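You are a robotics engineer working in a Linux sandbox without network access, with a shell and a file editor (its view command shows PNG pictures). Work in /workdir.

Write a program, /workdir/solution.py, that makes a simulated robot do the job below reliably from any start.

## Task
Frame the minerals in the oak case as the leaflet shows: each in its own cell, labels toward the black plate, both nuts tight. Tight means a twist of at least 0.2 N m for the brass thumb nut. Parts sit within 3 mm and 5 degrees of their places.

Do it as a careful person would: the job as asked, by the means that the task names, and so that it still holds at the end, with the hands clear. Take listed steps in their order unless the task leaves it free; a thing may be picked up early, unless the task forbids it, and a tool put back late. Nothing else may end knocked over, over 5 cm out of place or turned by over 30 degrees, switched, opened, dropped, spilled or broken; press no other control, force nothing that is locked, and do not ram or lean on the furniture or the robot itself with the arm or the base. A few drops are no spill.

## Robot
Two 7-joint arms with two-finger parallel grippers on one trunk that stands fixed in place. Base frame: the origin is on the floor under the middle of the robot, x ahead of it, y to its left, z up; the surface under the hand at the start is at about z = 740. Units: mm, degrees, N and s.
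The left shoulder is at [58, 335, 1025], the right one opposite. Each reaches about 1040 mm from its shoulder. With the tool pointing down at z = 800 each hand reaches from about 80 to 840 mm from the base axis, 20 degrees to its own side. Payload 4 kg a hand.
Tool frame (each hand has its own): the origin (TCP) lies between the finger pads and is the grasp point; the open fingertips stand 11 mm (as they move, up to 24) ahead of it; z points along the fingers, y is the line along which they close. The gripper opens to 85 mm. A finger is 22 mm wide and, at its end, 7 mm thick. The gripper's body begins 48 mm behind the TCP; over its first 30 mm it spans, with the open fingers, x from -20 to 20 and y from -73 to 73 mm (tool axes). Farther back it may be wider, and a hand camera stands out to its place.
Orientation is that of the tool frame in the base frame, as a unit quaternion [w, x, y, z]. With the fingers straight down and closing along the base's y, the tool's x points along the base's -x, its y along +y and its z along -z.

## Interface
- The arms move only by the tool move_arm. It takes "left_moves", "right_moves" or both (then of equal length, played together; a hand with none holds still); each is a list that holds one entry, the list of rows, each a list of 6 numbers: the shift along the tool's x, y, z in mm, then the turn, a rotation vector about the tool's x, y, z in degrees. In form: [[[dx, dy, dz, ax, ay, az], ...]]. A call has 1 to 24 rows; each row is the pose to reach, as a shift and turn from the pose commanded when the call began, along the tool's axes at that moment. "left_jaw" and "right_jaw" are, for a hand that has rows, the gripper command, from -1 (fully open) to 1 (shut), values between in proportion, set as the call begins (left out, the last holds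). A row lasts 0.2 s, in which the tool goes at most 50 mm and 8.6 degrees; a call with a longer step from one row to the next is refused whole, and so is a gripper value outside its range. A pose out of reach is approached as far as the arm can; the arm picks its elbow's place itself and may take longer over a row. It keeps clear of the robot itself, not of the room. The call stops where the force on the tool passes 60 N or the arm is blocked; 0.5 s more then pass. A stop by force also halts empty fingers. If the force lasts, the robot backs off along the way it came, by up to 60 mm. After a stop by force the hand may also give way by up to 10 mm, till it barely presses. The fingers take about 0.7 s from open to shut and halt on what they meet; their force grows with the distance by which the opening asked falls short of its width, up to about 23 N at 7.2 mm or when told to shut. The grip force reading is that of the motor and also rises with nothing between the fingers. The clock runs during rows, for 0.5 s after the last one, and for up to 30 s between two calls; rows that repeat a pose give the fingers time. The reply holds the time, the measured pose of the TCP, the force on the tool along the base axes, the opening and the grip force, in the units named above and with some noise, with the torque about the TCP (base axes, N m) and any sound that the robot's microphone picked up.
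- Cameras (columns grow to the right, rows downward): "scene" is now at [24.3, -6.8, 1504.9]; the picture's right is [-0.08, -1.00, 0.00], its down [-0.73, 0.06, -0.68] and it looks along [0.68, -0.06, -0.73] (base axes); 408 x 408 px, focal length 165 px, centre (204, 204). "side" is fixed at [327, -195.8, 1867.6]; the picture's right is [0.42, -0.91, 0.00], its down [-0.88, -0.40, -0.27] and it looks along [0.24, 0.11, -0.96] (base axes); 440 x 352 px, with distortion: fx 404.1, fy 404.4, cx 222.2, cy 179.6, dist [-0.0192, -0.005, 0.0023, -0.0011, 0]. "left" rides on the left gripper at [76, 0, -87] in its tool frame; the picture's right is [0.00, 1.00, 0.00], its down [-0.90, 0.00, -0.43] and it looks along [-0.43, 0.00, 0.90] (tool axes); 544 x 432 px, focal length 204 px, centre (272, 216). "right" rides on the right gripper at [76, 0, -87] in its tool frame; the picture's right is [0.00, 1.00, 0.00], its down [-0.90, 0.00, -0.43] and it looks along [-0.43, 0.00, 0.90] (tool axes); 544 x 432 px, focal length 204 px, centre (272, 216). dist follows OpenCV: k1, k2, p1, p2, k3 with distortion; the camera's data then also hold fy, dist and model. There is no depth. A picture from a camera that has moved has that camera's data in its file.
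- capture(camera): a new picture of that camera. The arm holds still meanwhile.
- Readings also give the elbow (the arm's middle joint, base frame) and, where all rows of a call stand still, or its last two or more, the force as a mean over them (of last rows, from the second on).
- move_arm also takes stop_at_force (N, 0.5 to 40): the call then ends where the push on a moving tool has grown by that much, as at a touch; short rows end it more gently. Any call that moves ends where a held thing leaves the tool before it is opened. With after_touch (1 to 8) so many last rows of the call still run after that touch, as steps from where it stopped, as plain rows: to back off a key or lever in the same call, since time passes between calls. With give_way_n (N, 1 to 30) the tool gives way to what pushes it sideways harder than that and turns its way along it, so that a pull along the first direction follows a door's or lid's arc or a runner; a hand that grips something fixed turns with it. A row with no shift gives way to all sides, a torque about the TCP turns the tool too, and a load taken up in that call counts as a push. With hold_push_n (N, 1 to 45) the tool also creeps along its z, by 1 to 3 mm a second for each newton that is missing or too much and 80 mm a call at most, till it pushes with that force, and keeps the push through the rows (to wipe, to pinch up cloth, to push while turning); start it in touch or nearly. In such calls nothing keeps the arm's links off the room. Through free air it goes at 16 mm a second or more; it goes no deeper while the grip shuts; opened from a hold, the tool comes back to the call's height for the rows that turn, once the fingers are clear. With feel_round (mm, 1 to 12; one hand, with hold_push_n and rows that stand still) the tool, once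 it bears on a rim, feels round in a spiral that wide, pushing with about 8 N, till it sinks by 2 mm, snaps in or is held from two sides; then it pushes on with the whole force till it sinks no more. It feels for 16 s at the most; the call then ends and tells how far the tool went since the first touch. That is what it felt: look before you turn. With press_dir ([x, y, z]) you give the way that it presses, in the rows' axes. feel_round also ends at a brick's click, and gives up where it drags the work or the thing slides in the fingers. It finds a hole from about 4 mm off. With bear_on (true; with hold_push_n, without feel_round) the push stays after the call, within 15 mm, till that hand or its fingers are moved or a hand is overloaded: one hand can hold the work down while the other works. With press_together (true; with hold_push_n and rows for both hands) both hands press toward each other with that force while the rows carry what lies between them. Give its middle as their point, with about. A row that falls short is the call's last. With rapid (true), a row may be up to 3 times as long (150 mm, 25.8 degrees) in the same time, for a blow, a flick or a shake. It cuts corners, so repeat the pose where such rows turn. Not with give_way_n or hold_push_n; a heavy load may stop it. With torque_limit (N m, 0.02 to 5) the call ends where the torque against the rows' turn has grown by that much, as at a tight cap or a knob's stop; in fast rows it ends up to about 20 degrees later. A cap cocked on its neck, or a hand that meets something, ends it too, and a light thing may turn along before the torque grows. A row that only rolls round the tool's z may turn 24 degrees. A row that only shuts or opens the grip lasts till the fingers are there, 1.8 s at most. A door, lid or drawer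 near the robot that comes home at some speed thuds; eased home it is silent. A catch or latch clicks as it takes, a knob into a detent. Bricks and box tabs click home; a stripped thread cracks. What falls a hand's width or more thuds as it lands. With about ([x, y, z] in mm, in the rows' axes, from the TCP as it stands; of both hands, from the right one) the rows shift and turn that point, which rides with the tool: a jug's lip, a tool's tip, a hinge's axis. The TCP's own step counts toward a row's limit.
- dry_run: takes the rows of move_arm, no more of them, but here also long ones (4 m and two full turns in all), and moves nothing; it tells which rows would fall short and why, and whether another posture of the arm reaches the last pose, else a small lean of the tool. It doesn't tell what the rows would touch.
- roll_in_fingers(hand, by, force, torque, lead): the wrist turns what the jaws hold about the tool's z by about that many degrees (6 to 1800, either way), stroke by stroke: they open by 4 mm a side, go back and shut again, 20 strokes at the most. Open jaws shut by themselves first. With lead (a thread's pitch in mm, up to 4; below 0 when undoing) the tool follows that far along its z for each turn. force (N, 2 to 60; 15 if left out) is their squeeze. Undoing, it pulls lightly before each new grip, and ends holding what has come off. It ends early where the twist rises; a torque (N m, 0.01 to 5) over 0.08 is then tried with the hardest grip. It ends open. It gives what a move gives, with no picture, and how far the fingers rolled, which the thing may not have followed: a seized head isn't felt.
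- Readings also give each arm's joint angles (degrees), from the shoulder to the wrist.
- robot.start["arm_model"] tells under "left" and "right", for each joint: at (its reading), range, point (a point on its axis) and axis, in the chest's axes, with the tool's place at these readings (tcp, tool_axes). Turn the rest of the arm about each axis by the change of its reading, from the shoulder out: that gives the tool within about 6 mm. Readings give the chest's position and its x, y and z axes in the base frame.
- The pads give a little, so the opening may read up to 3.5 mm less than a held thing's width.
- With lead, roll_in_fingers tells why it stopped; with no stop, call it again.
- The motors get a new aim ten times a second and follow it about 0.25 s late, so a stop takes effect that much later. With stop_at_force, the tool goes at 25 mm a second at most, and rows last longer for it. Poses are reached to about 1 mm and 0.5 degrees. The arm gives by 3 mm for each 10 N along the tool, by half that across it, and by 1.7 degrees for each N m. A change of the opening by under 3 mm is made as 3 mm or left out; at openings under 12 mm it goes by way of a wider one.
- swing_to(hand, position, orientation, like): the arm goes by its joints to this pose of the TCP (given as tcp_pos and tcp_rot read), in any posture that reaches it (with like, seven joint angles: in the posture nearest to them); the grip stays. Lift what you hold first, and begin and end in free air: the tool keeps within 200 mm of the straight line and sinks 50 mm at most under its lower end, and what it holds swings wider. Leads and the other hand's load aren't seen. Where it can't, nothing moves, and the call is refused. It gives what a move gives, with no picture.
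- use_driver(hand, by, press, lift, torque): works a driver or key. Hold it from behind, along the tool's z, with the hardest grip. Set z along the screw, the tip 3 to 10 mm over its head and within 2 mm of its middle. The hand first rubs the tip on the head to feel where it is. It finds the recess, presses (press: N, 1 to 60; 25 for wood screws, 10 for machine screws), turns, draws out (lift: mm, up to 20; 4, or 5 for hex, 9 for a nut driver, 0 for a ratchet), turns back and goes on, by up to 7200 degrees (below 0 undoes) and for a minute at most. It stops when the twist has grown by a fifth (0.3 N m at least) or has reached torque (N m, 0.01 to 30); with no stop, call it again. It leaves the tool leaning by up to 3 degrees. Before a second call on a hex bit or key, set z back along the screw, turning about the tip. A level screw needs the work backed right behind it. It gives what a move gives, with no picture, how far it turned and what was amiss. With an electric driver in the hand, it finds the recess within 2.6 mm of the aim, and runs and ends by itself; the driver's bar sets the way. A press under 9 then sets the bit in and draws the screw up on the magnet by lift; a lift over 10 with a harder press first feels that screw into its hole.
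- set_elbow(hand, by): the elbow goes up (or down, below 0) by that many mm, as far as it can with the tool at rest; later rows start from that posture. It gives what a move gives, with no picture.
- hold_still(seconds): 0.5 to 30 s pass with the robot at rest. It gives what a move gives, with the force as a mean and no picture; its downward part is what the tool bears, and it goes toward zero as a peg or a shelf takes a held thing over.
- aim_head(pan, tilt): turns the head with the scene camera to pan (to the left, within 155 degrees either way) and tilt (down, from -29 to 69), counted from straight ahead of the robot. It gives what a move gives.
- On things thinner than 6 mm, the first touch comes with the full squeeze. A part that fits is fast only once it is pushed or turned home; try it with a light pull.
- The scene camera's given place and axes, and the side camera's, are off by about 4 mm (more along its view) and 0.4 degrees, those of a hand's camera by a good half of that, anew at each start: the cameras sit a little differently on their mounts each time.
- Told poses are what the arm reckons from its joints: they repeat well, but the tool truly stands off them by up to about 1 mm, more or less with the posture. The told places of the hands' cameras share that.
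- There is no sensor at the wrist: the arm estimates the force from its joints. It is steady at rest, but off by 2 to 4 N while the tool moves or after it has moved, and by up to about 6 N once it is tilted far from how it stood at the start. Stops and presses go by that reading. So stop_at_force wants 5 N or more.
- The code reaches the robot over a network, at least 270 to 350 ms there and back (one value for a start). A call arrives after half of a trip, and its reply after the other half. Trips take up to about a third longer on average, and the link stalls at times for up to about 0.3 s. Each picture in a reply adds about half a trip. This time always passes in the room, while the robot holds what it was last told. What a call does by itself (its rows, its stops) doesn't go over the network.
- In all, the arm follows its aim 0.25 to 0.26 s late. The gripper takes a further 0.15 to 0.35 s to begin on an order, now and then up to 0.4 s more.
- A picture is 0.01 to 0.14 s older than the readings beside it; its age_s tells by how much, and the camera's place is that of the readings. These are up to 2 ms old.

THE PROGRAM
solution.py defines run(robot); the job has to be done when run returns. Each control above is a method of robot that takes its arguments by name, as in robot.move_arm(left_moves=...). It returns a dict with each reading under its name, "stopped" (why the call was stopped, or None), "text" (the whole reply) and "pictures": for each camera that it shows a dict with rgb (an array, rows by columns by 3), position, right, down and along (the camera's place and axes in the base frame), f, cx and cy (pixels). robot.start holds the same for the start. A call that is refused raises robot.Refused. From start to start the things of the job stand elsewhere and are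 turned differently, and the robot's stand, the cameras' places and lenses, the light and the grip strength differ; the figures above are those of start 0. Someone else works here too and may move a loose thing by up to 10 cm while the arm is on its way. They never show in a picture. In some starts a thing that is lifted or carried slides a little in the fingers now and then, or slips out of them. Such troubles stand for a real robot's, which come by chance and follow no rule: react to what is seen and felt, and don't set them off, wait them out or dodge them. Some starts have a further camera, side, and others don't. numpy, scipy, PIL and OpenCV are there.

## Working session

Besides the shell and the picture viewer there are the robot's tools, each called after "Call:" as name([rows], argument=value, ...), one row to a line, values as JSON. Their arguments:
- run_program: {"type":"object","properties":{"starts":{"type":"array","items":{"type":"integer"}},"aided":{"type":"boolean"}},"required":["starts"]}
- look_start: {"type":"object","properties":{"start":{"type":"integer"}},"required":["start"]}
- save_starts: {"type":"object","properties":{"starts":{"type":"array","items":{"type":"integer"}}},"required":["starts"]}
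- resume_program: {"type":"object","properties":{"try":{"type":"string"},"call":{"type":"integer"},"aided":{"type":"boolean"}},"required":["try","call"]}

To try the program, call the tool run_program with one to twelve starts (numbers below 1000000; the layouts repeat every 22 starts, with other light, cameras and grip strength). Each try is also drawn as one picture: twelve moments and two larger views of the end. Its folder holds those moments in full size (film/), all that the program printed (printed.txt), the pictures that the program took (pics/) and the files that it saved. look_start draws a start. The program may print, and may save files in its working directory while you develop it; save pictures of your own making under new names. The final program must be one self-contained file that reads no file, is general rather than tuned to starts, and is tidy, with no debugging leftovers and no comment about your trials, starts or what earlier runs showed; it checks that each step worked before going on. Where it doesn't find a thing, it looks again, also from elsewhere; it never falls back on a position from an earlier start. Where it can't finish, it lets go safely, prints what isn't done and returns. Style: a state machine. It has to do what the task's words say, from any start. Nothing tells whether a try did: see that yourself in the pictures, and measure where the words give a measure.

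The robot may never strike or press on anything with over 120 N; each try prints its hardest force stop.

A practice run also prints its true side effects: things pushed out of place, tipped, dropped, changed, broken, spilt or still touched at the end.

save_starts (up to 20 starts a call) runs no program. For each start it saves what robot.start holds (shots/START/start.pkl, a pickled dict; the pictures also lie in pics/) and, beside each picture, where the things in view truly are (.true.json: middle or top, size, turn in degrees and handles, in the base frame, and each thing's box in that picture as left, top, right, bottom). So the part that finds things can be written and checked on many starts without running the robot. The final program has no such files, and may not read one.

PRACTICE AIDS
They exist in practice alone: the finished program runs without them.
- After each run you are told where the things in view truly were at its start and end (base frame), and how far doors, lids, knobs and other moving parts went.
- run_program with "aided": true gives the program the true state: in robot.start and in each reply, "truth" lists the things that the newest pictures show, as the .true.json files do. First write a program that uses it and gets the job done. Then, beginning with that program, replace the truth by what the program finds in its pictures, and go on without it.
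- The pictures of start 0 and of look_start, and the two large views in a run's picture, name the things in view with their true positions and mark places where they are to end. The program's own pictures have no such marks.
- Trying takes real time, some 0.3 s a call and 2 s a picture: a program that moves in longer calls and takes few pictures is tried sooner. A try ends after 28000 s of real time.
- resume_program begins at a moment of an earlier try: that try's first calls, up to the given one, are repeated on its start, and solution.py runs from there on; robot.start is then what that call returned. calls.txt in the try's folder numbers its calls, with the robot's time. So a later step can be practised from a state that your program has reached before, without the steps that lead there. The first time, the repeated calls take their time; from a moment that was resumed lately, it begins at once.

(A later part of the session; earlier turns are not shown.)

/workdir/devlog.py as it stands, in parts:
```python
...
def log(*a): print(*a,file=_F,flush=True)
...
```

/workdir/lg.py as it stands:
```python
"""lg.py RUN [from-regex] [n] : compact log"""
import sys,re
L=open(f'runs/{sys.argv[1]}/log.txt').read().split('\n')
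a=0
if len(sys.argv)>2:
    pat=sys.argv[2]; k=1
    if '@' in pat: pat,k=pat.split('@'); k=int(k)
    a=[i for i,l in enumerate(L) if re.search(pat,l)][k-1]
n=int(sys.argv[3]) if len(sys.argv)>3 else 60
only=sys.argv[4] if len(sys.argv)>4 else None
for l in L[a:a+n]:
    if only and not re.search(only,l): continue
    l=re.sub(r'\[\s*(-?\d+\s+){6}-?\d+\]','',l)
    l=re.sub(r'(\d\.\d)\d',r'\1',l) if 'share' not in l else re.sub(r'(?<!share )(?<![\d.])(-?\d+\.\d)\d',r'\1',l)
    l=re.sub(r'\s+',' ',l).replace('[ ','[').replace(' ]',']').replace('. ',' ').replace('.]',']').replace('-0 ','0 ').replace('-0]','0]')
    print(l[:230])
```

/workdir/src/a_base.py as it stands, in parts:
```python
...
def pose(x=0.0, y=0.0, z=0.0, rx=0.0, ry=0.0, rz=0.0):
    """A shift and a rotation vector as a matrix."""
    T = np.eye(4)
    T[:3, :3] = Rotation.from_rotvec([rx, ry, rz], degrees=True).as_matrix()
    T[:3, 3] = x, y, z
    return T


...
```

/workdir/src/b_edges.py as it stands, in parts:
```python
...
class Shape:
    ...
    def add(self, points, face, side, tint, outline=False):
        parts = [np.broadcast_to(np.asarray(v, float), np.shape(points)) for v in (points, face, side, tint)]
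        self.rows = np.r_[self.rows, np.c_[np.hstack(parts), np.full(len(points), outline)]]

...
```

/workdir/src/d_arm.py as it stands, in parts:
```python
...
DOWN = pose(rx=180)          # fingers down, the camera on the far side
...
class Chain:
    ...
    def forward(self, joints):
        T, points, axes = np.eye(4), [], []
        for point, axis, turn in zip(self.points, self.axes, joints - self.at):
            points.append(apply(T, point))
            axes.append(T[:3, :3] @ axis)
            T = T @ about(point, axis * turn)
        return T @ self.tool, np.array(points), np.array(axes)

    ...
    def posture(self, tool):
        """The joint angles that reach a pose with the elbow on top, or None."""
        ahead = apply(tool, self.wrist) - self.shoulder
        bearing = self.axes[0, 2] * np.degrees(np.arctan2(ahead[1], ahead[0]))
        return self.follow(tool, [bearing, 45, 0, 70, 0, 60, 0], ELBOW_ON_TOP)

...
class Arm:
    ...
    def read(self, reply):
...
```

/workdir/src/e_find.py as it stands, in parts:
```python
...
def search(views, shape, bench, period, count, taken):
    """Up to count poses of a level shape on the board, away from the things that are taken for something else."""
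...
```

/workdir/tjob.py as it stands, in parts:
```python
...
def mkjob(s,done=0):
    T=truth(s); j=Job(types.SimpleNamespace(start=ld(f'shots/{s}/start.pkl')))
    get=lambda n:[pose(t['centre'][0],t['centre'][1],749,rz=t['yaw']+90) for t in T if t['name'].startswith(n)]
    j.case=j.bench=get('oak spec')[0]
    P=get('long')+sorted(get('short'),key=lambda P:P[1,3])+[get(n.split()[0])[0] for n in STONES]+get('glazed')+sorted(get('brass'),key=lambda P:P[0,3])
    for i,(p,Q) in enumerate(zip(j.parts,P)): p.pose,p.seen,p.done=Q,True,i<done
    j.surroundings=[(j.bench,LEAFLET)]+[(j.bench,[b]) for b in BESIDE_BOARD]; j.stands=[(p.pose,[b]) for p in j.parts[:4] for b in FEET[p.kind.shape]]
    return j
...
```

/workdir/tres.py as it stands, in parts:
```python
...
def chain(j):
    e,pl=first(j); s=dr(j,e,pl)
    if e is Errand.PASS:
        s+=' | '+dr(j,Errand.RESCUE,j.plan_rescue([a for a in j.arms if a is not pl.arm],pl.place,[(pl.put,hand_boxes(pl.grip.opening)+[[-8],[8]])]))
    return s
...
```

```bash
cd /workdir && python lg.py 045_start226 'pic76' 48; echo; python lg.py 045_start224 'PLAN rose' 14 | cut -c1-200;  python lg.py 045_start224 'PLAN rose' 70 'pic|rose|lapis|calc|obs|jasp' | tail -22
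```

```text
 pic76 see_part SHORT_DIVIDER share 0.95 n 62 d [-0.6 -2.9 -3.7 -11.2 0.0 1.2] inhand [-0.6 -2.2 -3.1 -11.2 0.0 1.2] seat [-0.2 -2.1 80.6 -11.2 -0.1 1.2] TRUE tilt 7 foot 67 yaw -0
 pic76 refit_case CASE share 0.98 n 482 d [0.1 -0.2 -0.2 0 0 0.0] at [575.6 -106.6 748.4 -2.0]
 #279 align l 867.8 [546.5 -43.4 826.8] [-0.9 -36.1 -2.9] F [1.8 -1.7 0.6] w 3.9 19.1 
 pic77 see_part SHORT_DIVIDER share 0.98 n 62 d [0.1 -0.1 -0.2 -0.7 0.0 0.1] inhand [-0.4 -2.4 -3.4 -12.0 0.0 1.3] seat [-0.1 -0.6 44.3 -1.0 0.0 0.3] TRUE tilt 13 foot 20 yaw -0
 pic77 refit_case CASE share 0.98 n 387 d [-0.3 0.0 0 0 0 -0.0] at [575.2 -106.6 748.7 -2.0]
insert short divider [1344s]
 #281 settle<insert l 870.8 [546.3 -43.8 824.3] [-0.6 -37.4 -3.4] F [-0.9 -0.5 -0.5] w 3.9 19.6 
 #282 settle<insert l 873.2 [546.5 -43 824.1] [-1.3 -37.3 -3.3] F [0.8 -2.6 0] w 3.9 19.5 
 #283 wiggle<work_in<insert l 878.8 [546.4 -42.7 819.1] [-1 -37.3 -3.3] F [0.6 -0.8 0.2] w 3.9 18.7 
 pic78 see_part SHORT_DIVIDER share 1.00 n 62 d [-0.4 -0.0 -0.0 -0.1 0 0.7] inhand [-0.8 -2.4 -3.4 -12.1 0.1 2.0] seat [-0.8 0.2 36.5 0.1 0.0 0.7] TRUE tilt 14 foot 11 yaw 0
 #285 lower<insert l 881.2 [546.5 -43.4 809.8] [-1.2 -37 -4] F [0.6 -1.4 1.1] w 3.9 19.5 stopped in row 5 (left hand): TOUCH 
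 pic79 see_part SHORT_DIVIDER share 0.98 n 62 d [0.4 0.9 1.5 4.2 0.0 -0.5] inhand [-0.4 -1.2 -2.1 -7.9 0.1 1.5] seat [0.3 1.2 29.1 4.0 0.0 -0.5] TRUE tilt 20 foot -1 yaw -0
 #287 lower<insert l 883.3 [546.2 -43.8 809.5] [-1.4 -36.6 -3.8] F [1.4 -0.7 0.4] w 3.9 19.6 stopped in row 3 (left hand): TOUCH 
 #288 wiggle<lower<insert l 889.0 [545.9 -43.2 809.2] [-1.4 -36.1 -3.6] F [1.7 -0.5 3.6] w 3.9 19.9 
 #289 lower<insert l 890.5 [546.6 -43.8 807.9] [-1 -35.4 -3.7] F [1.2 -1 1.3] w 3.9 18.9 stopped in row 4 (left hand): TOUCH 
 #290 wiggle<lower<insert l 896.2 [545.9 -43.3 808] [-1.4 -35.5 -3.7] F [2.6 0.1 0.7] w 3.9 19.2 
 #291 lower<insert l 897.6 [546.1 -43.8 807] [-1.3 -34.9 -3.7] F [-0.2 -0.3 0.3] w 3.9 19.5 stopped in row 3 (left hand): TOUCH 
 #292 wiggle<lower<insert l 903.3 [546.1 -43.3 806.9] [-1.4 -35 -3.6] F [3.9 -1.1 2.2] w 3.9 19.5 
draw_out short divider [1397s]
 #293 draw_out l 904.7 [547.1 -43.5 809.4] [-0.8 -32.8 -3.6] F [-0.4 -1.2 -0.9] w 3.9 19.7 
 #294 draw_out l 906.7 [548.2 -43 832.4] [-0.9 -32.9 -3.6] F [1.4 -3.4 -6.6] w 3.9 19.0 
 PLAN short divider left aside FIT w 4/18 cost 9.3 tip [0 -17 8.1] pitch 25 tilt 0 lean 25>25 to [0 62 6 0 0 -90] yaw pick -92 put -2 slack 16 215
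carry short divider [1403s]
 #295 carry l 907.9 [547.7 -42.7 861.4] [-0.8 -32.8 -3.7] F [1.7 -1 -5.8] w 4.5 19.7 
 #296 carry l 909.4 [547.4 -43.3 867.7] [-1.2 -33.1 -3.1] F [1.9 -1.4 -4.8] w 4.5 18.9 
align short divider [1407s]
 pic80 see_part SHORT_DIVIDER share 0.85 n 62 d [1.8 -1.2 -1.7 -5.1 -0.0 -2.9] inhand [1.4 -2.7 -3.7 -13.1 -0.1 -1.3] seat [2.0 -0.8 83.3 -5.0 -0.2 -2.6] TRUE tilt 14 foot 63 yaw -0
 pic80 refit_case CASE share 0.26 n 467 d [0.6 0.2 1.8 0 0 -0.2] at [575.9 -106.4 750.5 -2.3]
survey short divider [1408s]
 #298 swing<use<survey l 914.4 [350.1 345.4 1030.4] [-0.1 0 0.3] F [0 1.4 0] w 3.9 18.7 
 #299 jaws<survey r 917.0 [350.2 -399.7 1030] [-0.2 0.1 0.1] F [1 0.2 0.1] w 84.8 0.0 
 #300 swing<survey r 921.8 [409.9 -140.1 1040.2] [-0.2 -30.1 -0.1] F [0.9 -2.4 0.3] w 84.8 0.1 
 #302 swing<survey r 928.4 [410.1 -429.8 1039.3] [0.1 -29.9 0] F [1.4 0.1 -0.5] w 84.8 0.0 
 #304 swing<survey r 932.4 [539.9 -289.5 999.9] [0.1 -25.1 -0.2] F [0.6 -1.2 -0.4] w 84.8 0.1 
 #306 swing<survey r 938.5 [320.6 -29.7 1019.8] [-0.1 -34.7 0] F [0.4 -1.9 -0.1] w 84.8 0.0 
carry short divider [1443s]
 #308 swing<use<carry r 949.8 [349.9 -400.3 1029.7] [-0.3 -0.1 -0.2] F [1.5 0.1 0.1] w 84.8 0.0 
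 #309 carry l 952.8 [448.4 165 948.1] [-0.5 -19 -2] F [1.2 -1 0.6] w 3.9 18.3 
 #310 carry l 955.8 [546.7 -13.6 865.5] [-0.9 -37.8 -3.4] F [0.6 -0.1 -0.8] w 3.9 18.6 
 #311 keep_elbow_up<carry l 957.4 [546.8 -13.6 865.7] [-0.9 -37.8 -3.4] F [0.8 -1.2 0] w 3.9 18.3 
align short divider [1461s]
 pic85 see_part SHORT_DIVIDER share 0.98 n 62 d [-0.6 -0.2 -0.4 -1.1 -0.0 0.1] inhand [0.7 -3.0 -4.0 -14.3 -0.1 -1.2] seat [0.6 -2.2 83.1 -1.5 0.2 -0.0] TRUE tilt 17 foot 57 yaw -0
 pic85 refit_case CASE share 0.98 n 446 d [0.1 -0.6 0 0 0 0.0] at [575.3 -78.5 748.7 -4.6]
 #313 align l 960.7 [550.2 -14.6 828.3] [-1.3 -39.7 -3.3] F [4.6 -0.7 0.2] w 3.9 18.9 
 pic86 see_part SHORT_DIVIDER share 0.98 n 62 d [0.6 -1.1 -1.5 -4.5 0 -0.8] inhand [1.3 -4.5 -5.3 -18.8 -0.1 -2.0] seat [0.4 0.9 45.2 -4.1 -0.0 -0.8] TRUE tilt 12 foot 22 yaw -1
 pic86 refit_case CASE share 0.96 n 371 d [-0.1 0.6 -0.1 0 0 -0.0] at [575.3 -77.9 748.5 -4.6]
insert short divider [1466s]
 #315 settle<insert l 962.8 [545.8 -12.8 823.7] [-0.9 -43.6 -2.6] F [1.9 -0.6 -0.9] w 0.0 18.8 stopped in row 4 (left hand): the held thing left the tool 

 PLAN rose quartz right aside FIT w 23/38 cost 2.8 tip [4 0 12.4] pitch 10 tilt 0 lean 10>10 to [31 -93 6 0 0 0] yaw pick 4 put -1 slack 23 252
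approach rose quartz [1253s]
 REFUSED swing_to it found no way there; nothing moved {'hand': 'right', 'position': [479.710169137525, 256.7648990483, 910.086398789694], 'orientation': [np.float64(-0.031259090461993565), np.float64
 #339 swing<approach r 865.9 [382.5 -235.8 1000.1] [0 -2.7 0.7] F [1.8 -1 -0.3] w 30.3 0.1 
 #340 swing<approach r 868.1 [414.9 -72.2 970] [0.3 -4.9 1.9] F [0.5 0 -1.1] w 30.3 0.1 
 #341 swing<approach r 870.2 [447.7 92.8 940.3] [0.1 -7.5 2.8] F [1 1.1 1.2] w 30.3 0.0 
 REFUSED swing_to it found no way there; nothing moved {'hand': 'right', 'position': [479.710169137525, 256.7648990483, 910.086398789695], 'orientation': [np.float64(-0.031259090461993565), np.float64
 #342 swing<approach r 874.1 [477.8 257.6 910.4] [0.6 -10.2 4.7] F [-0.5 1.5 1.7] w 30.3 0.1 
 #343 jaws<approach r 876.3 [477.9 257.4 910.5] [0.6 -10.2 4.7] F [-0.5 1.5 1.5] w 38.4 0.0 
 pic90 best TILE share 0.81 n 122 d [0.1 -0.8 0 0 0 -0.1] at [488.1 268.6 748.8 3.9]
 #345 approach r 877.9 [477.9 257.4 910.5] [0.6 -10.2 4.6] F [-0.4 1.5 1.4] w 38.4 0.1 
 pic91 approach TILE share 0.80 n 122 d [0.0 -0.0 0 0 0 0.0] at [488.1 268.6 748.8 3.9]
grasp rose quartz [1267s]
 #347 take_hold<grasp r 882.0 [478.9 258.1 894.6] [0.6 -10.2 4.5] F [0.3 1.3 0.7] w 38.4 0.1 
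 pic91 approach TILE share 0.80 n 122 d [0.0 -0.0 0 0 0 0.0] at [488.1 268.6 748.8 3.9]
grasp rose quartz [1267s]
recover rose quartz [1272s]
survey rose quartz [1272s]
find_parts rose quartz [1318s]
 rose quartz None 
 jasper [572.9 91.4 -2.9] 
 lapis [661.1 90.0 2.9] 
 calcite [486.4 181.2 -5.8] 
 obsidian [574.4 179.6 -0.2] 
choose rose quartz [1333s]
seek rose quartz [1333s]
 pic100 locate TUMBLED_TILE merit 494 share 0.93 at [-65 401 0] lean 1 TRUE err [0.1 -0.3 -0.0] tilt 0
 pic100 locate TUMBLED_TILE merit 477 share 0.91 at [-65 401 0] lean 1 TRUE err [0.2 -0.2 -0.0] tilt 0
choose rose quartz [1437s]
 PLAN rose quartz left aside RESCUE w 27/43 cost 3.5 tip [4 0 10.5] pitch 0 tilt 0 lean 1>0 to [-60 225 0 0 0 0] yaw pick -86 put -91 slack 290 233
approach_fallen rose quartz [1440s]
grasp rose quartz [1469s]
lift rose quartz [1474s]
carry rose quartz [1476s]
set_aside rose quartz [1481s]
release rose quartz [1486s]
```

```bash
cd /workdir && cat > t.py <<'E'
import glob,re,numpy as np
np.set_printoptions(suppress=True,precision=1,linewidth=200)
out=[]
for f in sorted(glob.glob('runs/*/log.txt')):
    last={}; 
    for l in open(f):
        m=re.match(r'\s+#(\d+) (\S+) (l|r) \S+ \[(.*?)\] \[(.*?)\]',l)
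        if m:
            p=np.array(m[4].split(),float); last[m[3]]=p; s=1 if m[3]=='r' else -1
            b=np.degrees(np.arctan2(s*p[1]+335,p[0]-58))
            if b>48 and p[2]<850 and 'jaws' in m[2]: out.append((round(b),f[5:-8],m[1],m[2][:22],m[3],p.round(),np.array(m[5].split(),float).round(),last.get('l' if s>0 else 'r',p*0).round()))
seen=set()
for o in sorted(out,key=lambda o:-o[0]):
    k=tuple(o[5]//8)
    if k not in seen: print(*o)
    seen.add(k)
    if len(seen)>18: break
print()
for f in sorted(glob.glob('runs/0[34]*/log.txt')):
    L=open(f).read().split('\n'); n=0
    for i,l in enumerate(L):
        if l.startswith('grasp'): n=0
        if re.match('align (short|long|glazed)',l) and 'inhand' in L[i+1] and 'TRUE' in L[i+1]:
            n+=1; m=re.search(r'inhand \[(.*?)\] seat \[(.*?)\] TRUE tilt (\S+) foot (\S+)',L[i+1]); h,s=[np.array(m[k].split(),float) for k in(1,2)]
            half={'s':63,'l':125,'g':0}[l[6]]; foot=float(m[4])-40*(l[6]=='g'); nxt=next((x.split()[0] for x in L[i:] if re.match('release|draw_out|recover',x)),'')
            if n==1 and (abs(h[3:5]).max()>2.2 or foot<81 or nxt!='release'): print(f[5:-8],l[6:11],h,'true tilt',m[3],'foot',foot,'est z',s[2],nxt)
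E
python t.py
```

```text
55 032_start4 313 jaws<grasp r [487. 269. 788.] [  0. -10.   4.] [ 350.  381. 1030.]
55 043_start202 631 jaws<take_hold<grasp l [ 413. -163.  774.] [ 18. -19. -89.] [ 350. -400. 1030.]
53 042_start19 242 jaws<take_hold<grasp r [512. 260. 786.] [  0. -10.   5.] [ 350.  345. 1030.]
53 043_start202 408 jaws<take_hold<grasp l [ 413. -144.  773.] [ 18. -18. -90.] [ 350. -400. 1030.]
53 045_start239 253 jaws<take_hold<grasp r [511. 262. 782.] [  1. -10.   5.] [ 349.  346. 1030.]
52 042_start18 369 jaws<release l [ 485. -202.  789.] [ -1.  -5. -10.] [ 350. -400. 1030.]
52 043_start202 154 jaws<take_hold<grasp l [ 415. -127.  774.] [ 17. -17. -90.] [ 350. -399. 1030.]
52 043_start206 643 jaws<take_hold<grasp l [ 486. -204.  777.] [-0.  0. 31.] [ 350. -400. 1031.]
51 032_start4 464 jaws<release r [483. 181. 791.] [-0. -0. -1.] [ 350.  380. 1030.]
51 032_start4 501 jaws<release r [479. 180. 786.] [0. 0. 5.] [ 350.  380. 1030.]
51 043_start202 356 jaws<take_hold<grasp l [ 414. -101.  775.] [ 17. -18. -90.] [ 350. -400. 1030.]
50 032_start4 391 jaws<grasp r [490. 182. 786.] [ 0.  0. -6.] [ 350.  380. 1030.]
50 034_start7 175 jaws<grasp r [479. 158. 784.] [0. 0. 0.] [ 350.  380. 1030.]
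50 043_start205 309 jaws<take_hold<grasp r [478. 158. 782.] [ 0. -0.  0.] [ 350.  345. 1030.]
49 041_start11 196 jaws<take_hold<grasp r [474. 149. 784.] [-0. -0.  4.] [ 350.  345. 1030.]
49 043_start201 387 jaws<take_hold<grasp r [470. 140. 783.] [-0.  0. -2.] [ 350.  345. 1030.]
48 032_start5 361 jaws<release l [ 502. -167.  790.] [ 0. -0. -4.] [ 350. -380. 1030.]
48 039_start0 492 jaws<take_hold<grasp r [498. 154. 784.] [ 0.  0. 10.] [ 350.  345. 1030.]
48 042_start18 265 jaws<release l [ 544. -212.  791.] [ -1. -10.  -7.] [ 350. -400. 1030.]

031_start3 short [-0.3 -0.6  0.1  0.7 -0.   0. ] true tilt 0 foot 85.0 est z 85.05 draw_out
031_start3 short [-0.2 -0.2 -0.3  0.2 -0.  -0.1] true tilt 1 foot 85.0 est z 85.48 draw_out
032_start3 glaze [-0.3  0.8 -0.4 -0.1  0.2 -0.1] true tilt 0 foot 69.0 est z 69.46 release
032_start4 glaze [ 0.1  0.2 -0.9 -0.1  0.3 -0.1] true tilt 0 foot 69.0 est z 69.44 release
032_start5 short [ 0.  -0.4 -0.2 -0.9  0.  -0.1] true tilt 0 foot 85.0 est z 84.63 draw_out
032_start5 glaze [ 0.   0.5 -0.3  0.2  0.3  0.2] true tilt 1 foot 69.0 est z 71.5 release
032_start6 glaze [-0.   1.2 -1.1  0.   0.3  0.1] true tilt 0 foot 69.0 est z 69.5 release
033_start1 short [ 0.2 -0.9 -1.5 -3.5  0.   0.1] true tilt 2 foot 80.0 est z 83.04 release
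033_start1 glaze [ 0.6  0.5 -0.2  0.4  0.3  0.2] true tilt 0 foot 68.0 est z 68.67 release
033_start2 short [-0.  -2.2 -1.8 -3.9  0.   0.2] true tilt 4 foot 78.0 est z 83.51 release
033_start2 glaze [-0.2  1.  -3.1  0.1  1.9  0.4] true tilt 2 foot 65.0 est z 67.07 release
036_start3 long  [-0.2 -0.3 -0.1 -2.3 -0.  -0. ] true tilt 0 foot 85.0 est z 85.14 release
039_start0 long  [-0.1 -0.3  0.2 -3.  -0.   0.1] true tilt 0 foot 84.0 est z 84.54 release
039_start0 glaze [ 0.1 -1.  -1.6  0.5 -1.9  0.2] true tilt 2 foot 63.0 est z 67.11 release
039_start2 long  [-0.1 -0.4  0.1 -0.9 -0.   0.1] true tilt 1 foot 82.0 est z 84.93 draw_out
039_start2 short [-0.2 -0.9 -1.3 -2.4 -0.   0.1] true tilt 2 foot 81.0 est z 84.48 release
039_start2 glaze [-0.8 -1.7 -0.8 -0.   1.4 -0.1] true tilt 2 foot 63.0 est z 69.43 release
040_start4 glaze [ 0.2  0.9 -0.  -0.1  0.1 -0. ] true tilt 0 foot 68.0 est z 69.03 release
040_start5 glaze [-0.1  0.4 -0.  -0.   0.2  0.2] true tilt 0 foot 69.0 est z 69.46 release
041_start11 long  [-0.1 -0.2 -0.  -2.3 -0.   0.1] true tilt 0 foot 85.0 est z 85.44 release
041_start11 glaze [ 0.3  0.6 -0.8  0.   0.6  0.2] true tilt 0 foot 68.0 est z 68.54 release
041_start12 glaze [-0.   0.9 -0.8 -0.1  0.2 -0. ] true tilt 0 foot 69.0 est z 69.43 release
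041_start13 glaze [ 0.4  0.4 -0.8 -0.1  0.5  0.1] true tilt 0 foot 70.0 est z 69.59 release
041_start14 long  [-0.4 -0.2  0.6  1.8 -0.  -0.1] true tilt 0 foot 85.0 est z 85.44 draw_out
041_start14 short [-0.1 -0.3 -1.1 -2.4 -0.  -0.1] true tilt 2 foot 83.0 est z 84.54 release
041_start14 glaze [-0.1  0.7 -1.4 -0.   0.3 -0. ] true tilt 1 foot 67.0 est z 68.06 release
041_start8 short [ 0.4 -0.5 -2.  -4.5  0.  -0. ] true tilt 3 foot 80.0 est z 84.0 release
041_start8 glaze [ 0.1  1.2 -2.3  0.1  1.9  0.3] true tilt 2 foot 64.0 est z 66.73 release
042_start1 glaze [ 0.4  0.2 -0.1  0.1  0.2  0.1] true tilt 1 foot 69.0 est z 70.87 release
042_start10 glaze [-0.  -0.1 -0.6 -0.   0.7 -0. ] true tilt 0 foot 67.0 est z 67.2 release
042_start15 long  [ 0.   0.2 -0.6 -2.4  0.   0.1] true tilt 0 foot 85.0 est z 84.45 release
042_start15 glaze [ 0.3  0.8 -0.9  0.1  0.4  0.1] true tilt 0 foot 68.0 est z 68.83 release
042_start16 glaze [-0.1  0.4 -0.6 -0.1  0.4  0. ] true tilt 0 foot 68.0 est z 68.76 release
042_start17 glaze [-0.1  0.9 -2.3  0.1  1.6  0.5] true tilt 1 foot 63.0 est z 65.91 release
042_start18 glaze [ 0.3  0.5 -1.2 -0.2  0.4  0.1] true tilt 0 foot 68.0 est z 68.5 release
042_start19 glaze [ 0.1  1.  -0.8 -0.1  0.3 -0. ] true tilt 0 foot 67.0 est z 67.12 release
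042_start2 glaze [-0.3 -1.1 -2.4  1.6  1.5  0.2] true tilt 2 foot 65.0 est z 67.61 release
042_start20 glaze [ 0.2 -0.2 -0.2 -0.5 -0.  -0.2] true tilt 1 foot 67.0 est z 68.51 release
042_start21 glaze [-0.7 -1.1  1.7 -1.   0.5 -0.2] true tilt 2 foot 63.0 est z 70.95 release
042_start7 long  [ 0.1 -1.1 -0.2 -5.2  0.   0.1] true tilt 0 foot 85.0 est z 85.29 release
042_start7 glaze [ 0.   0.7 -0.7 -0.1  0.2 -0. ] true tilt 0 foot 68.0 est z 69.21 release
042_start9 glaze [-0.1  0.6 -0.8  0.1  0.6 -0.1] true tilt 0 foot 67.0 est z 67.85 release
043_start201 long  [ 0.1 -0.4 -0.3 -2.5  0.   0.1] true tilt 1 foot 83.0 est z 84.52 release
043_start201 short [ 0.1 -0.6 -1.5 -3.6  0.   0.1] true tilt 2 foot 80.0 est z 83.58 release
043_start201 glaze [0.4 0.5 0.2 0.1 0.5 0.2] true tilt 0 foot 70.0 est z 70.44 release
043_start204 glaze [ 0.2  0.4 -1.3  0.   0.7  0.2] true tilt 0 foot 67.0 est z 68.18 release
043_start205 long  [-0.  -0.4 -0.5 -3.6 -0.  -0. ] true tilt 0 foot 83.0 est z 84.29 release
043_start206 glaze [ 0.1  0.5 -0.3  0.   0.3 -0. ] true tilt 0 foot 69.0 est z 69.41 release
043_start209 glaze [-0.1  1.2 -1.1  0.   1.   0.3] true tilt 1 foot 68.0 est z 68.92 release
043_start210 long  [ 0.5 -0.8 -0.5 -2.6  0.   0.1] true tilt 0 foot 84.0 est z 84.08 release
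043_start210 glaze [ 0.7  0.2 -0.6  0.1  0.1  0.1] true tilt 1 foot 68.0 est z 69.57 release
044_start200 glaze [-0.1  0.5 -0.8 -0.2  0.2  0. ] true tilt 0 foot 67.0 est z 67.96 release
044_start211 glaze [-1.4 -1.7  2.2 -0.7  0.3 -0.6] true tilt 2 foot 65.0 est z 72.13 release
044_start212 glaze [0.5 0.3 0.  0.1 0.4 0.1] true tilt 0 foot 68.0 est z 68.4 release
044_start213 glaze [-0.2  1.3 -0.6 -0.3  0.3  0.1] true tilt 1 foot 67.0 est z 68.72 release
044_start214 long  [-0.1  0.6 -0.3  0.3 -0.   0.1] true tilt 1 foot 85.0 est z 85.63 draw_out
044_start214 glaze [ 0.   1.  -0.4 -0.   0.1 -0.1] true tilt 0 foot 68.0 est z 68.31 release
044_start217 glaze [ 0.4  0.4 -0.9  0.1  0.6  0.2] true tilt 0 foot 68.0 est z 68.54 release
044_start218 long  [ 0.1 -0.8 -0.3 -2.8  0.   0.1] true tilt 0 foot 84.0 est z 84.68 release
044_start218 glaze [ 0.2  0.1 -0.2 -0.2  0.4 -0. ] true tilt 0 foot 69.0 est z 69.98 release
044_start219 glaze [ 0.1  0.8 -1.7  0.1  1.1  0.2] true tilt 1 foot 65.0 est z 66.76 release
044_start220 short [-0.1 -0.4 -1.4 -2.6 -0.   0.1] true tilt 2 foot 81.0 est z 83.79 release
044_start220 short [-0.2  0.2  0.1 -0.5 -0.   0.1] true tilt 1 foot 85.0 est z 84.88 draw_out
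044_start220 glaze [0.2 0.9 0.1 0.3 0.1 0.2] true tilt 0 foot 70.0 est z 69.56 release
044_start221 glaze [ 0.4  0.8 -0.5 -0.1  0.2  0.1] true tilt 1 foot 68.0 est z 69.36 release
045_start222 glaze [-1.2 -2.   3.1 -0.3 -0.1 -0.5] true tilt 1 foot 64.0 est z 71.4 release
045_start223 glaze [-0.3 -2.1 -2.   0.1  0.   0.3] true tilt 3 foot 56.0 est z 66.9 release
045_start224 glaze [-0.9 -1.9  0.9 -0.4  0.9 -0.1] true tilt 2 foot 64.0 est z 71.4 release
045_start225 glaze [ 0.5 -0.1 -0.7  0.2  0.8  0.1] true tilt 0 foot 68.0 est z 68.23 release
045_start226 short [ -0.6  -2.2  -3.2 -11.3   0.    1.2] true tilt 7 foot 67.0 est z 80.63 draw_out
045_start226 glaze [-0.4  0.8 -1.9  0.2  1.3  0.3] true tilt 1 foot 66.0 est z 67.47 release
045_start227 glaze [ 0.5 -0.5 -1.1 -0.   0.8  0.2] true tilt 1 foot 67.0 est z 68.24 release
045_start228 glaze [-0.7 -1.9  0.8  0.5 -1.1 -0. ] true tilt 3 foot 61.0 est z 70.26 draw_out
045_start229 glaze [ 0.   1.6 -1.4  0.   1.   0.1] true tilt 1 foot 67.0 est z 68.48 release
045_start237 short [ 0.2 -1.1 -1.4 -2.7  0.   0. ] true tilt 2 foot 81.0 est z 85.05 release
045_start237 glaze [0.4 0.8 0.2 0.1 0.4 0.1] true tilt 0 foot 68.0 est z 67.98 release
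045_start238 long  [-0.1 -0.4  0.2 -2.2 -0.   0.1] true tilt 0 foot 84.0 est z 84.63 release
045_start238 glaze [ 0.1 -0.1 -1.  -0.1  0.5  0.2] true tilt 1 foot 66.0 est z 67.42 release
045_start239 glaze [ 0.5 -0.4 -0.7 -0.1  0.1  0. ] true tilt 0 foot 70.0 est z 69.48 release
045_start241 glaze [-0.   1.  -2.7 -0.   1.4  0.1] true tilt 1 foot 66.0 est z 67.82 release
```

```bash
cd /workdir && for r in 045_start228 045_start223 045_start222 044_start211; do echo $r; python lg.py $r 'align glazed' 30 'see_part|draw_out|release' ; done; cat > t.py <<'E'
from tjob import *
j=mkjob(4)
for a in j.arms:
    print(a.chain.wrist)
    for x in(350,300,280):
        q=a.chain.posture(pose(x,min(a.sign*400,345),1030)@DOWN); print(x,q,a.chain.forward(q)[1][3])
E
python t.py
```

```text
045_start228
 pic153 see_part FRONT share 0.53 n 295 d [-0.6 -2.1 0.9 0.4 -1.1 0] inhand [-0.6 -1.8 0.7 0.4 -1.1 0] seat [-0.6 -1.4 70.2 0.1 -1.1 0.0] TRUE tilt 3 foot 101 yaw 0
 pic154 see_part FRONT share 0.40 n 296 d [0.2 1.0 -0.1 -0.4 -0.6 0.2] inhand [-0.4 -0.8 0.6 0.0 -1.7 0.1] seat [0.9 0.3 29.8 -0.2 -0.5 -0.1] TRUE tilt 4 foot 60 yaw 1
 pic155 see_part FRONT share 0.53 n 305 d [-0.5 2.3 2.2 -2.6 2.9 -0.0] inhand [-1.1 1.5 2.8 -2.6 1.2 0.1] seat [-0.4 0.5 21.7 -2.9 3.2 -0.2] TRUE tilt 4 foot 50 yaw 1
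 pic156 see_part FRONT share 0.55 n 306 d [-0.0 0.5 -0.0 -0.3 0.1 -0.0] inhand [-1.1 2.0 2.7 -2.9 1.3 0.0] seat [-0.3 1.1 19.1 -3.1 3.2 -0.2] TRUE tilt 4 foot 48 yaw 1
draw_out glazed front [1981s]
 #578 draw_out r 1484.5 [535.8 -26.3 847.8] [13.9 -20.2 75.8] F [-0.2 -2.4 -2.3] w 14.0 21.0 
 #579 draw_out r 1486.0 [536.2 -28.1 857.6] [14.1 -20.8 75.6] F [-0.9 -0.6 -1.6] w 14.4 21.0 
 pic157 see_part FRONT share 0.65 n 341 d [-0.6 -2.0 0.4 -0.4 0.8 -0.1] inhand [-1.8 -0.0 3.2 -3.3 2.2 -0.1] seat [-0.8 -1.7 70.8 -0.1 0.8 -0.2] TRUE tilt 3 foot 93 yaw 1
 pic158 see_part FRONT share 0.89 n 362 d [0.9 1.4 -6.0 -0.3 -0.9 0.1] inhand [-1.0 1.0 -2.9 -3.7 1.2 0.0] seat [0.3 1.2 24.8 -0.3 -1 0.5] TRUE tilt 1 foot 64 yaw 1
045_start223
 pic240 see_part FRONT share 0.57 n 292 d [-0.2 -1.2 -2.5 0.1 0.0 0.3] inhand [-0.2 -2.1 -1.9 0.1 0.0 0.3] seat [1.6 -2.6 66.9 -0.3 -0.2 -0.2] TRUE tilt 3 foot 96 yaw 1
 pic241 see_part FRONT share 0.43 n 293 d [-1.2 -0.1 2.4 -1.4 2.2 -0.4] inhand [-1.5 -2.2 0.4 -1.3 2.3 -0.0] seat [-1.9 0.5 32.6 -1.2 2.1 -0.1] TRUE tilt 4 foot 61 yaw 1
 pic242 see_part FRONT share 0.75 n 297 d [1 1.7 -1.1 0.0 -1.1 -0.8] inhand [-0.6 -0.5 -0.7 -1.2 1.1 -0.8] seat [-0.2 1.6 20.4 -0.2 -1.2 -0.5] TRUE tilt 7 foot 56 yaw -0
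release glazed front [3434s]
 #872 jaws<release r 2488.6 [491 -65.1 829.5] [17.2 -16.8 93.9] F [1.1 -0.3 -0.3] w 22.5 0.2 
045_start222
 pic157 see_part FRONT share 0.64 n 294 d [-1.2 -2.6 3 -0.3 -0.1 -0.5] inhand [-1.2 -1.9 3.1 -0.3 -0.1 -0.5] seat [-2.5 -2.2 71.4 -0.5 -0.0 -0.5] TRUE tilt 1 foot 104 yaw 1
 pic158 see_part FRONT share 0.51 n 299 d [0.1 1.2 -0.2 -1.4 0.5 0.2] inhand [-1.0 -0.7 2.8 -1.7 0.4 -0.2] seat [0.0 1.6 30.4 -0.9 0.3 0.2] TRUE tilt 1 foot 63 yaw 1
 pic159 see_part FRONT share 0.95 n 330 d [0.6 0.4 -3.4 -0.0 -0.1 -0.2] inhand [-0.4 -0.4 -0.6 -1.7 0.3 -0.4] seat [-0.0 0.9 17.7 0.1 -0.1 -0.3] TRUE tilt 0 foot 57 yaw 1
release glazed front [2153s]
 #597 jaws<release r 1570.9 [576.2 94.4 826.5] [18.7 -16.4 98.6] F [3.5 -2.1 1.1] w 22.4 0.1 
044_start211
 pic148 see_part FRONT share 0.67 n 305 d [-1.4 -1.6 1.6 -0.7 0.2 -0.5] inhand [-1.4 -1.6 2.2 -0.7 0.2 -0.5] seat [0.8 -1.5 72.1 -1 0.5 -0.9] TRUE tilt 2 foot 105 yaw 1
 pic149 see_part FRONT share 0.87 n 309 d [1.0 1.8 -4.4 0.4 1.5 0.9] inhand [-0.3 0.1 -2.2 -0.3 1.8 0.3] seat [1.1 2.3 25.8 0.4 1.3 1.0] TRUE tilt 1 foot 63 yaw -0
 pic150 see_part FRONT share 0.92 n 311 d [-0.2 0.7 -1.0 0.0 0.6 0.3] inhand [-0.5 0.7 -3.2 -0.2 2.4 0.7] seat [-0.1 0.0 20.6 -0.1 0.7 -0.1] TRUE tilt 1 foot 60 yaw 0
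release glazed front [1888s]
 #579 jaws<release r 1468.6 [524.8 -174.9 826.5] [13.1 -18.3 84.1] F [0.9 0.1 0.1] w 21.6 0.0 
[  -0.13   -0.11 -309.5 ]
350 [-13.87   0.33   0.   109.39  -0.    70.28  13.88] [  60.96 -335.64 1445.55]
300 [-16.62  -6.39   0.   115.6   -0.    70.79  16.63] [  13.55 -321.61 1442.94]
280 [-18.04  -9.14   0.   117.83  -0.    71.31  18.05] [  -5.31 -314.24 1440.2 ]
[  -0.15    0.06 -309.5 ]
350 [ -3.24  -0.79   0.   110.48  -0.    70.3    3.24] [  53.96  335.15 1445.5 ]
300 [ -3.91  -7.78   0.   116.74  -0.    71.04   3.91] [   2.86  331.6  1441.67]
280 [ -4.26 -10.69   0.   118.99  -0.    71.7    4.27] [ -18.2   329.67 1438.23]
```

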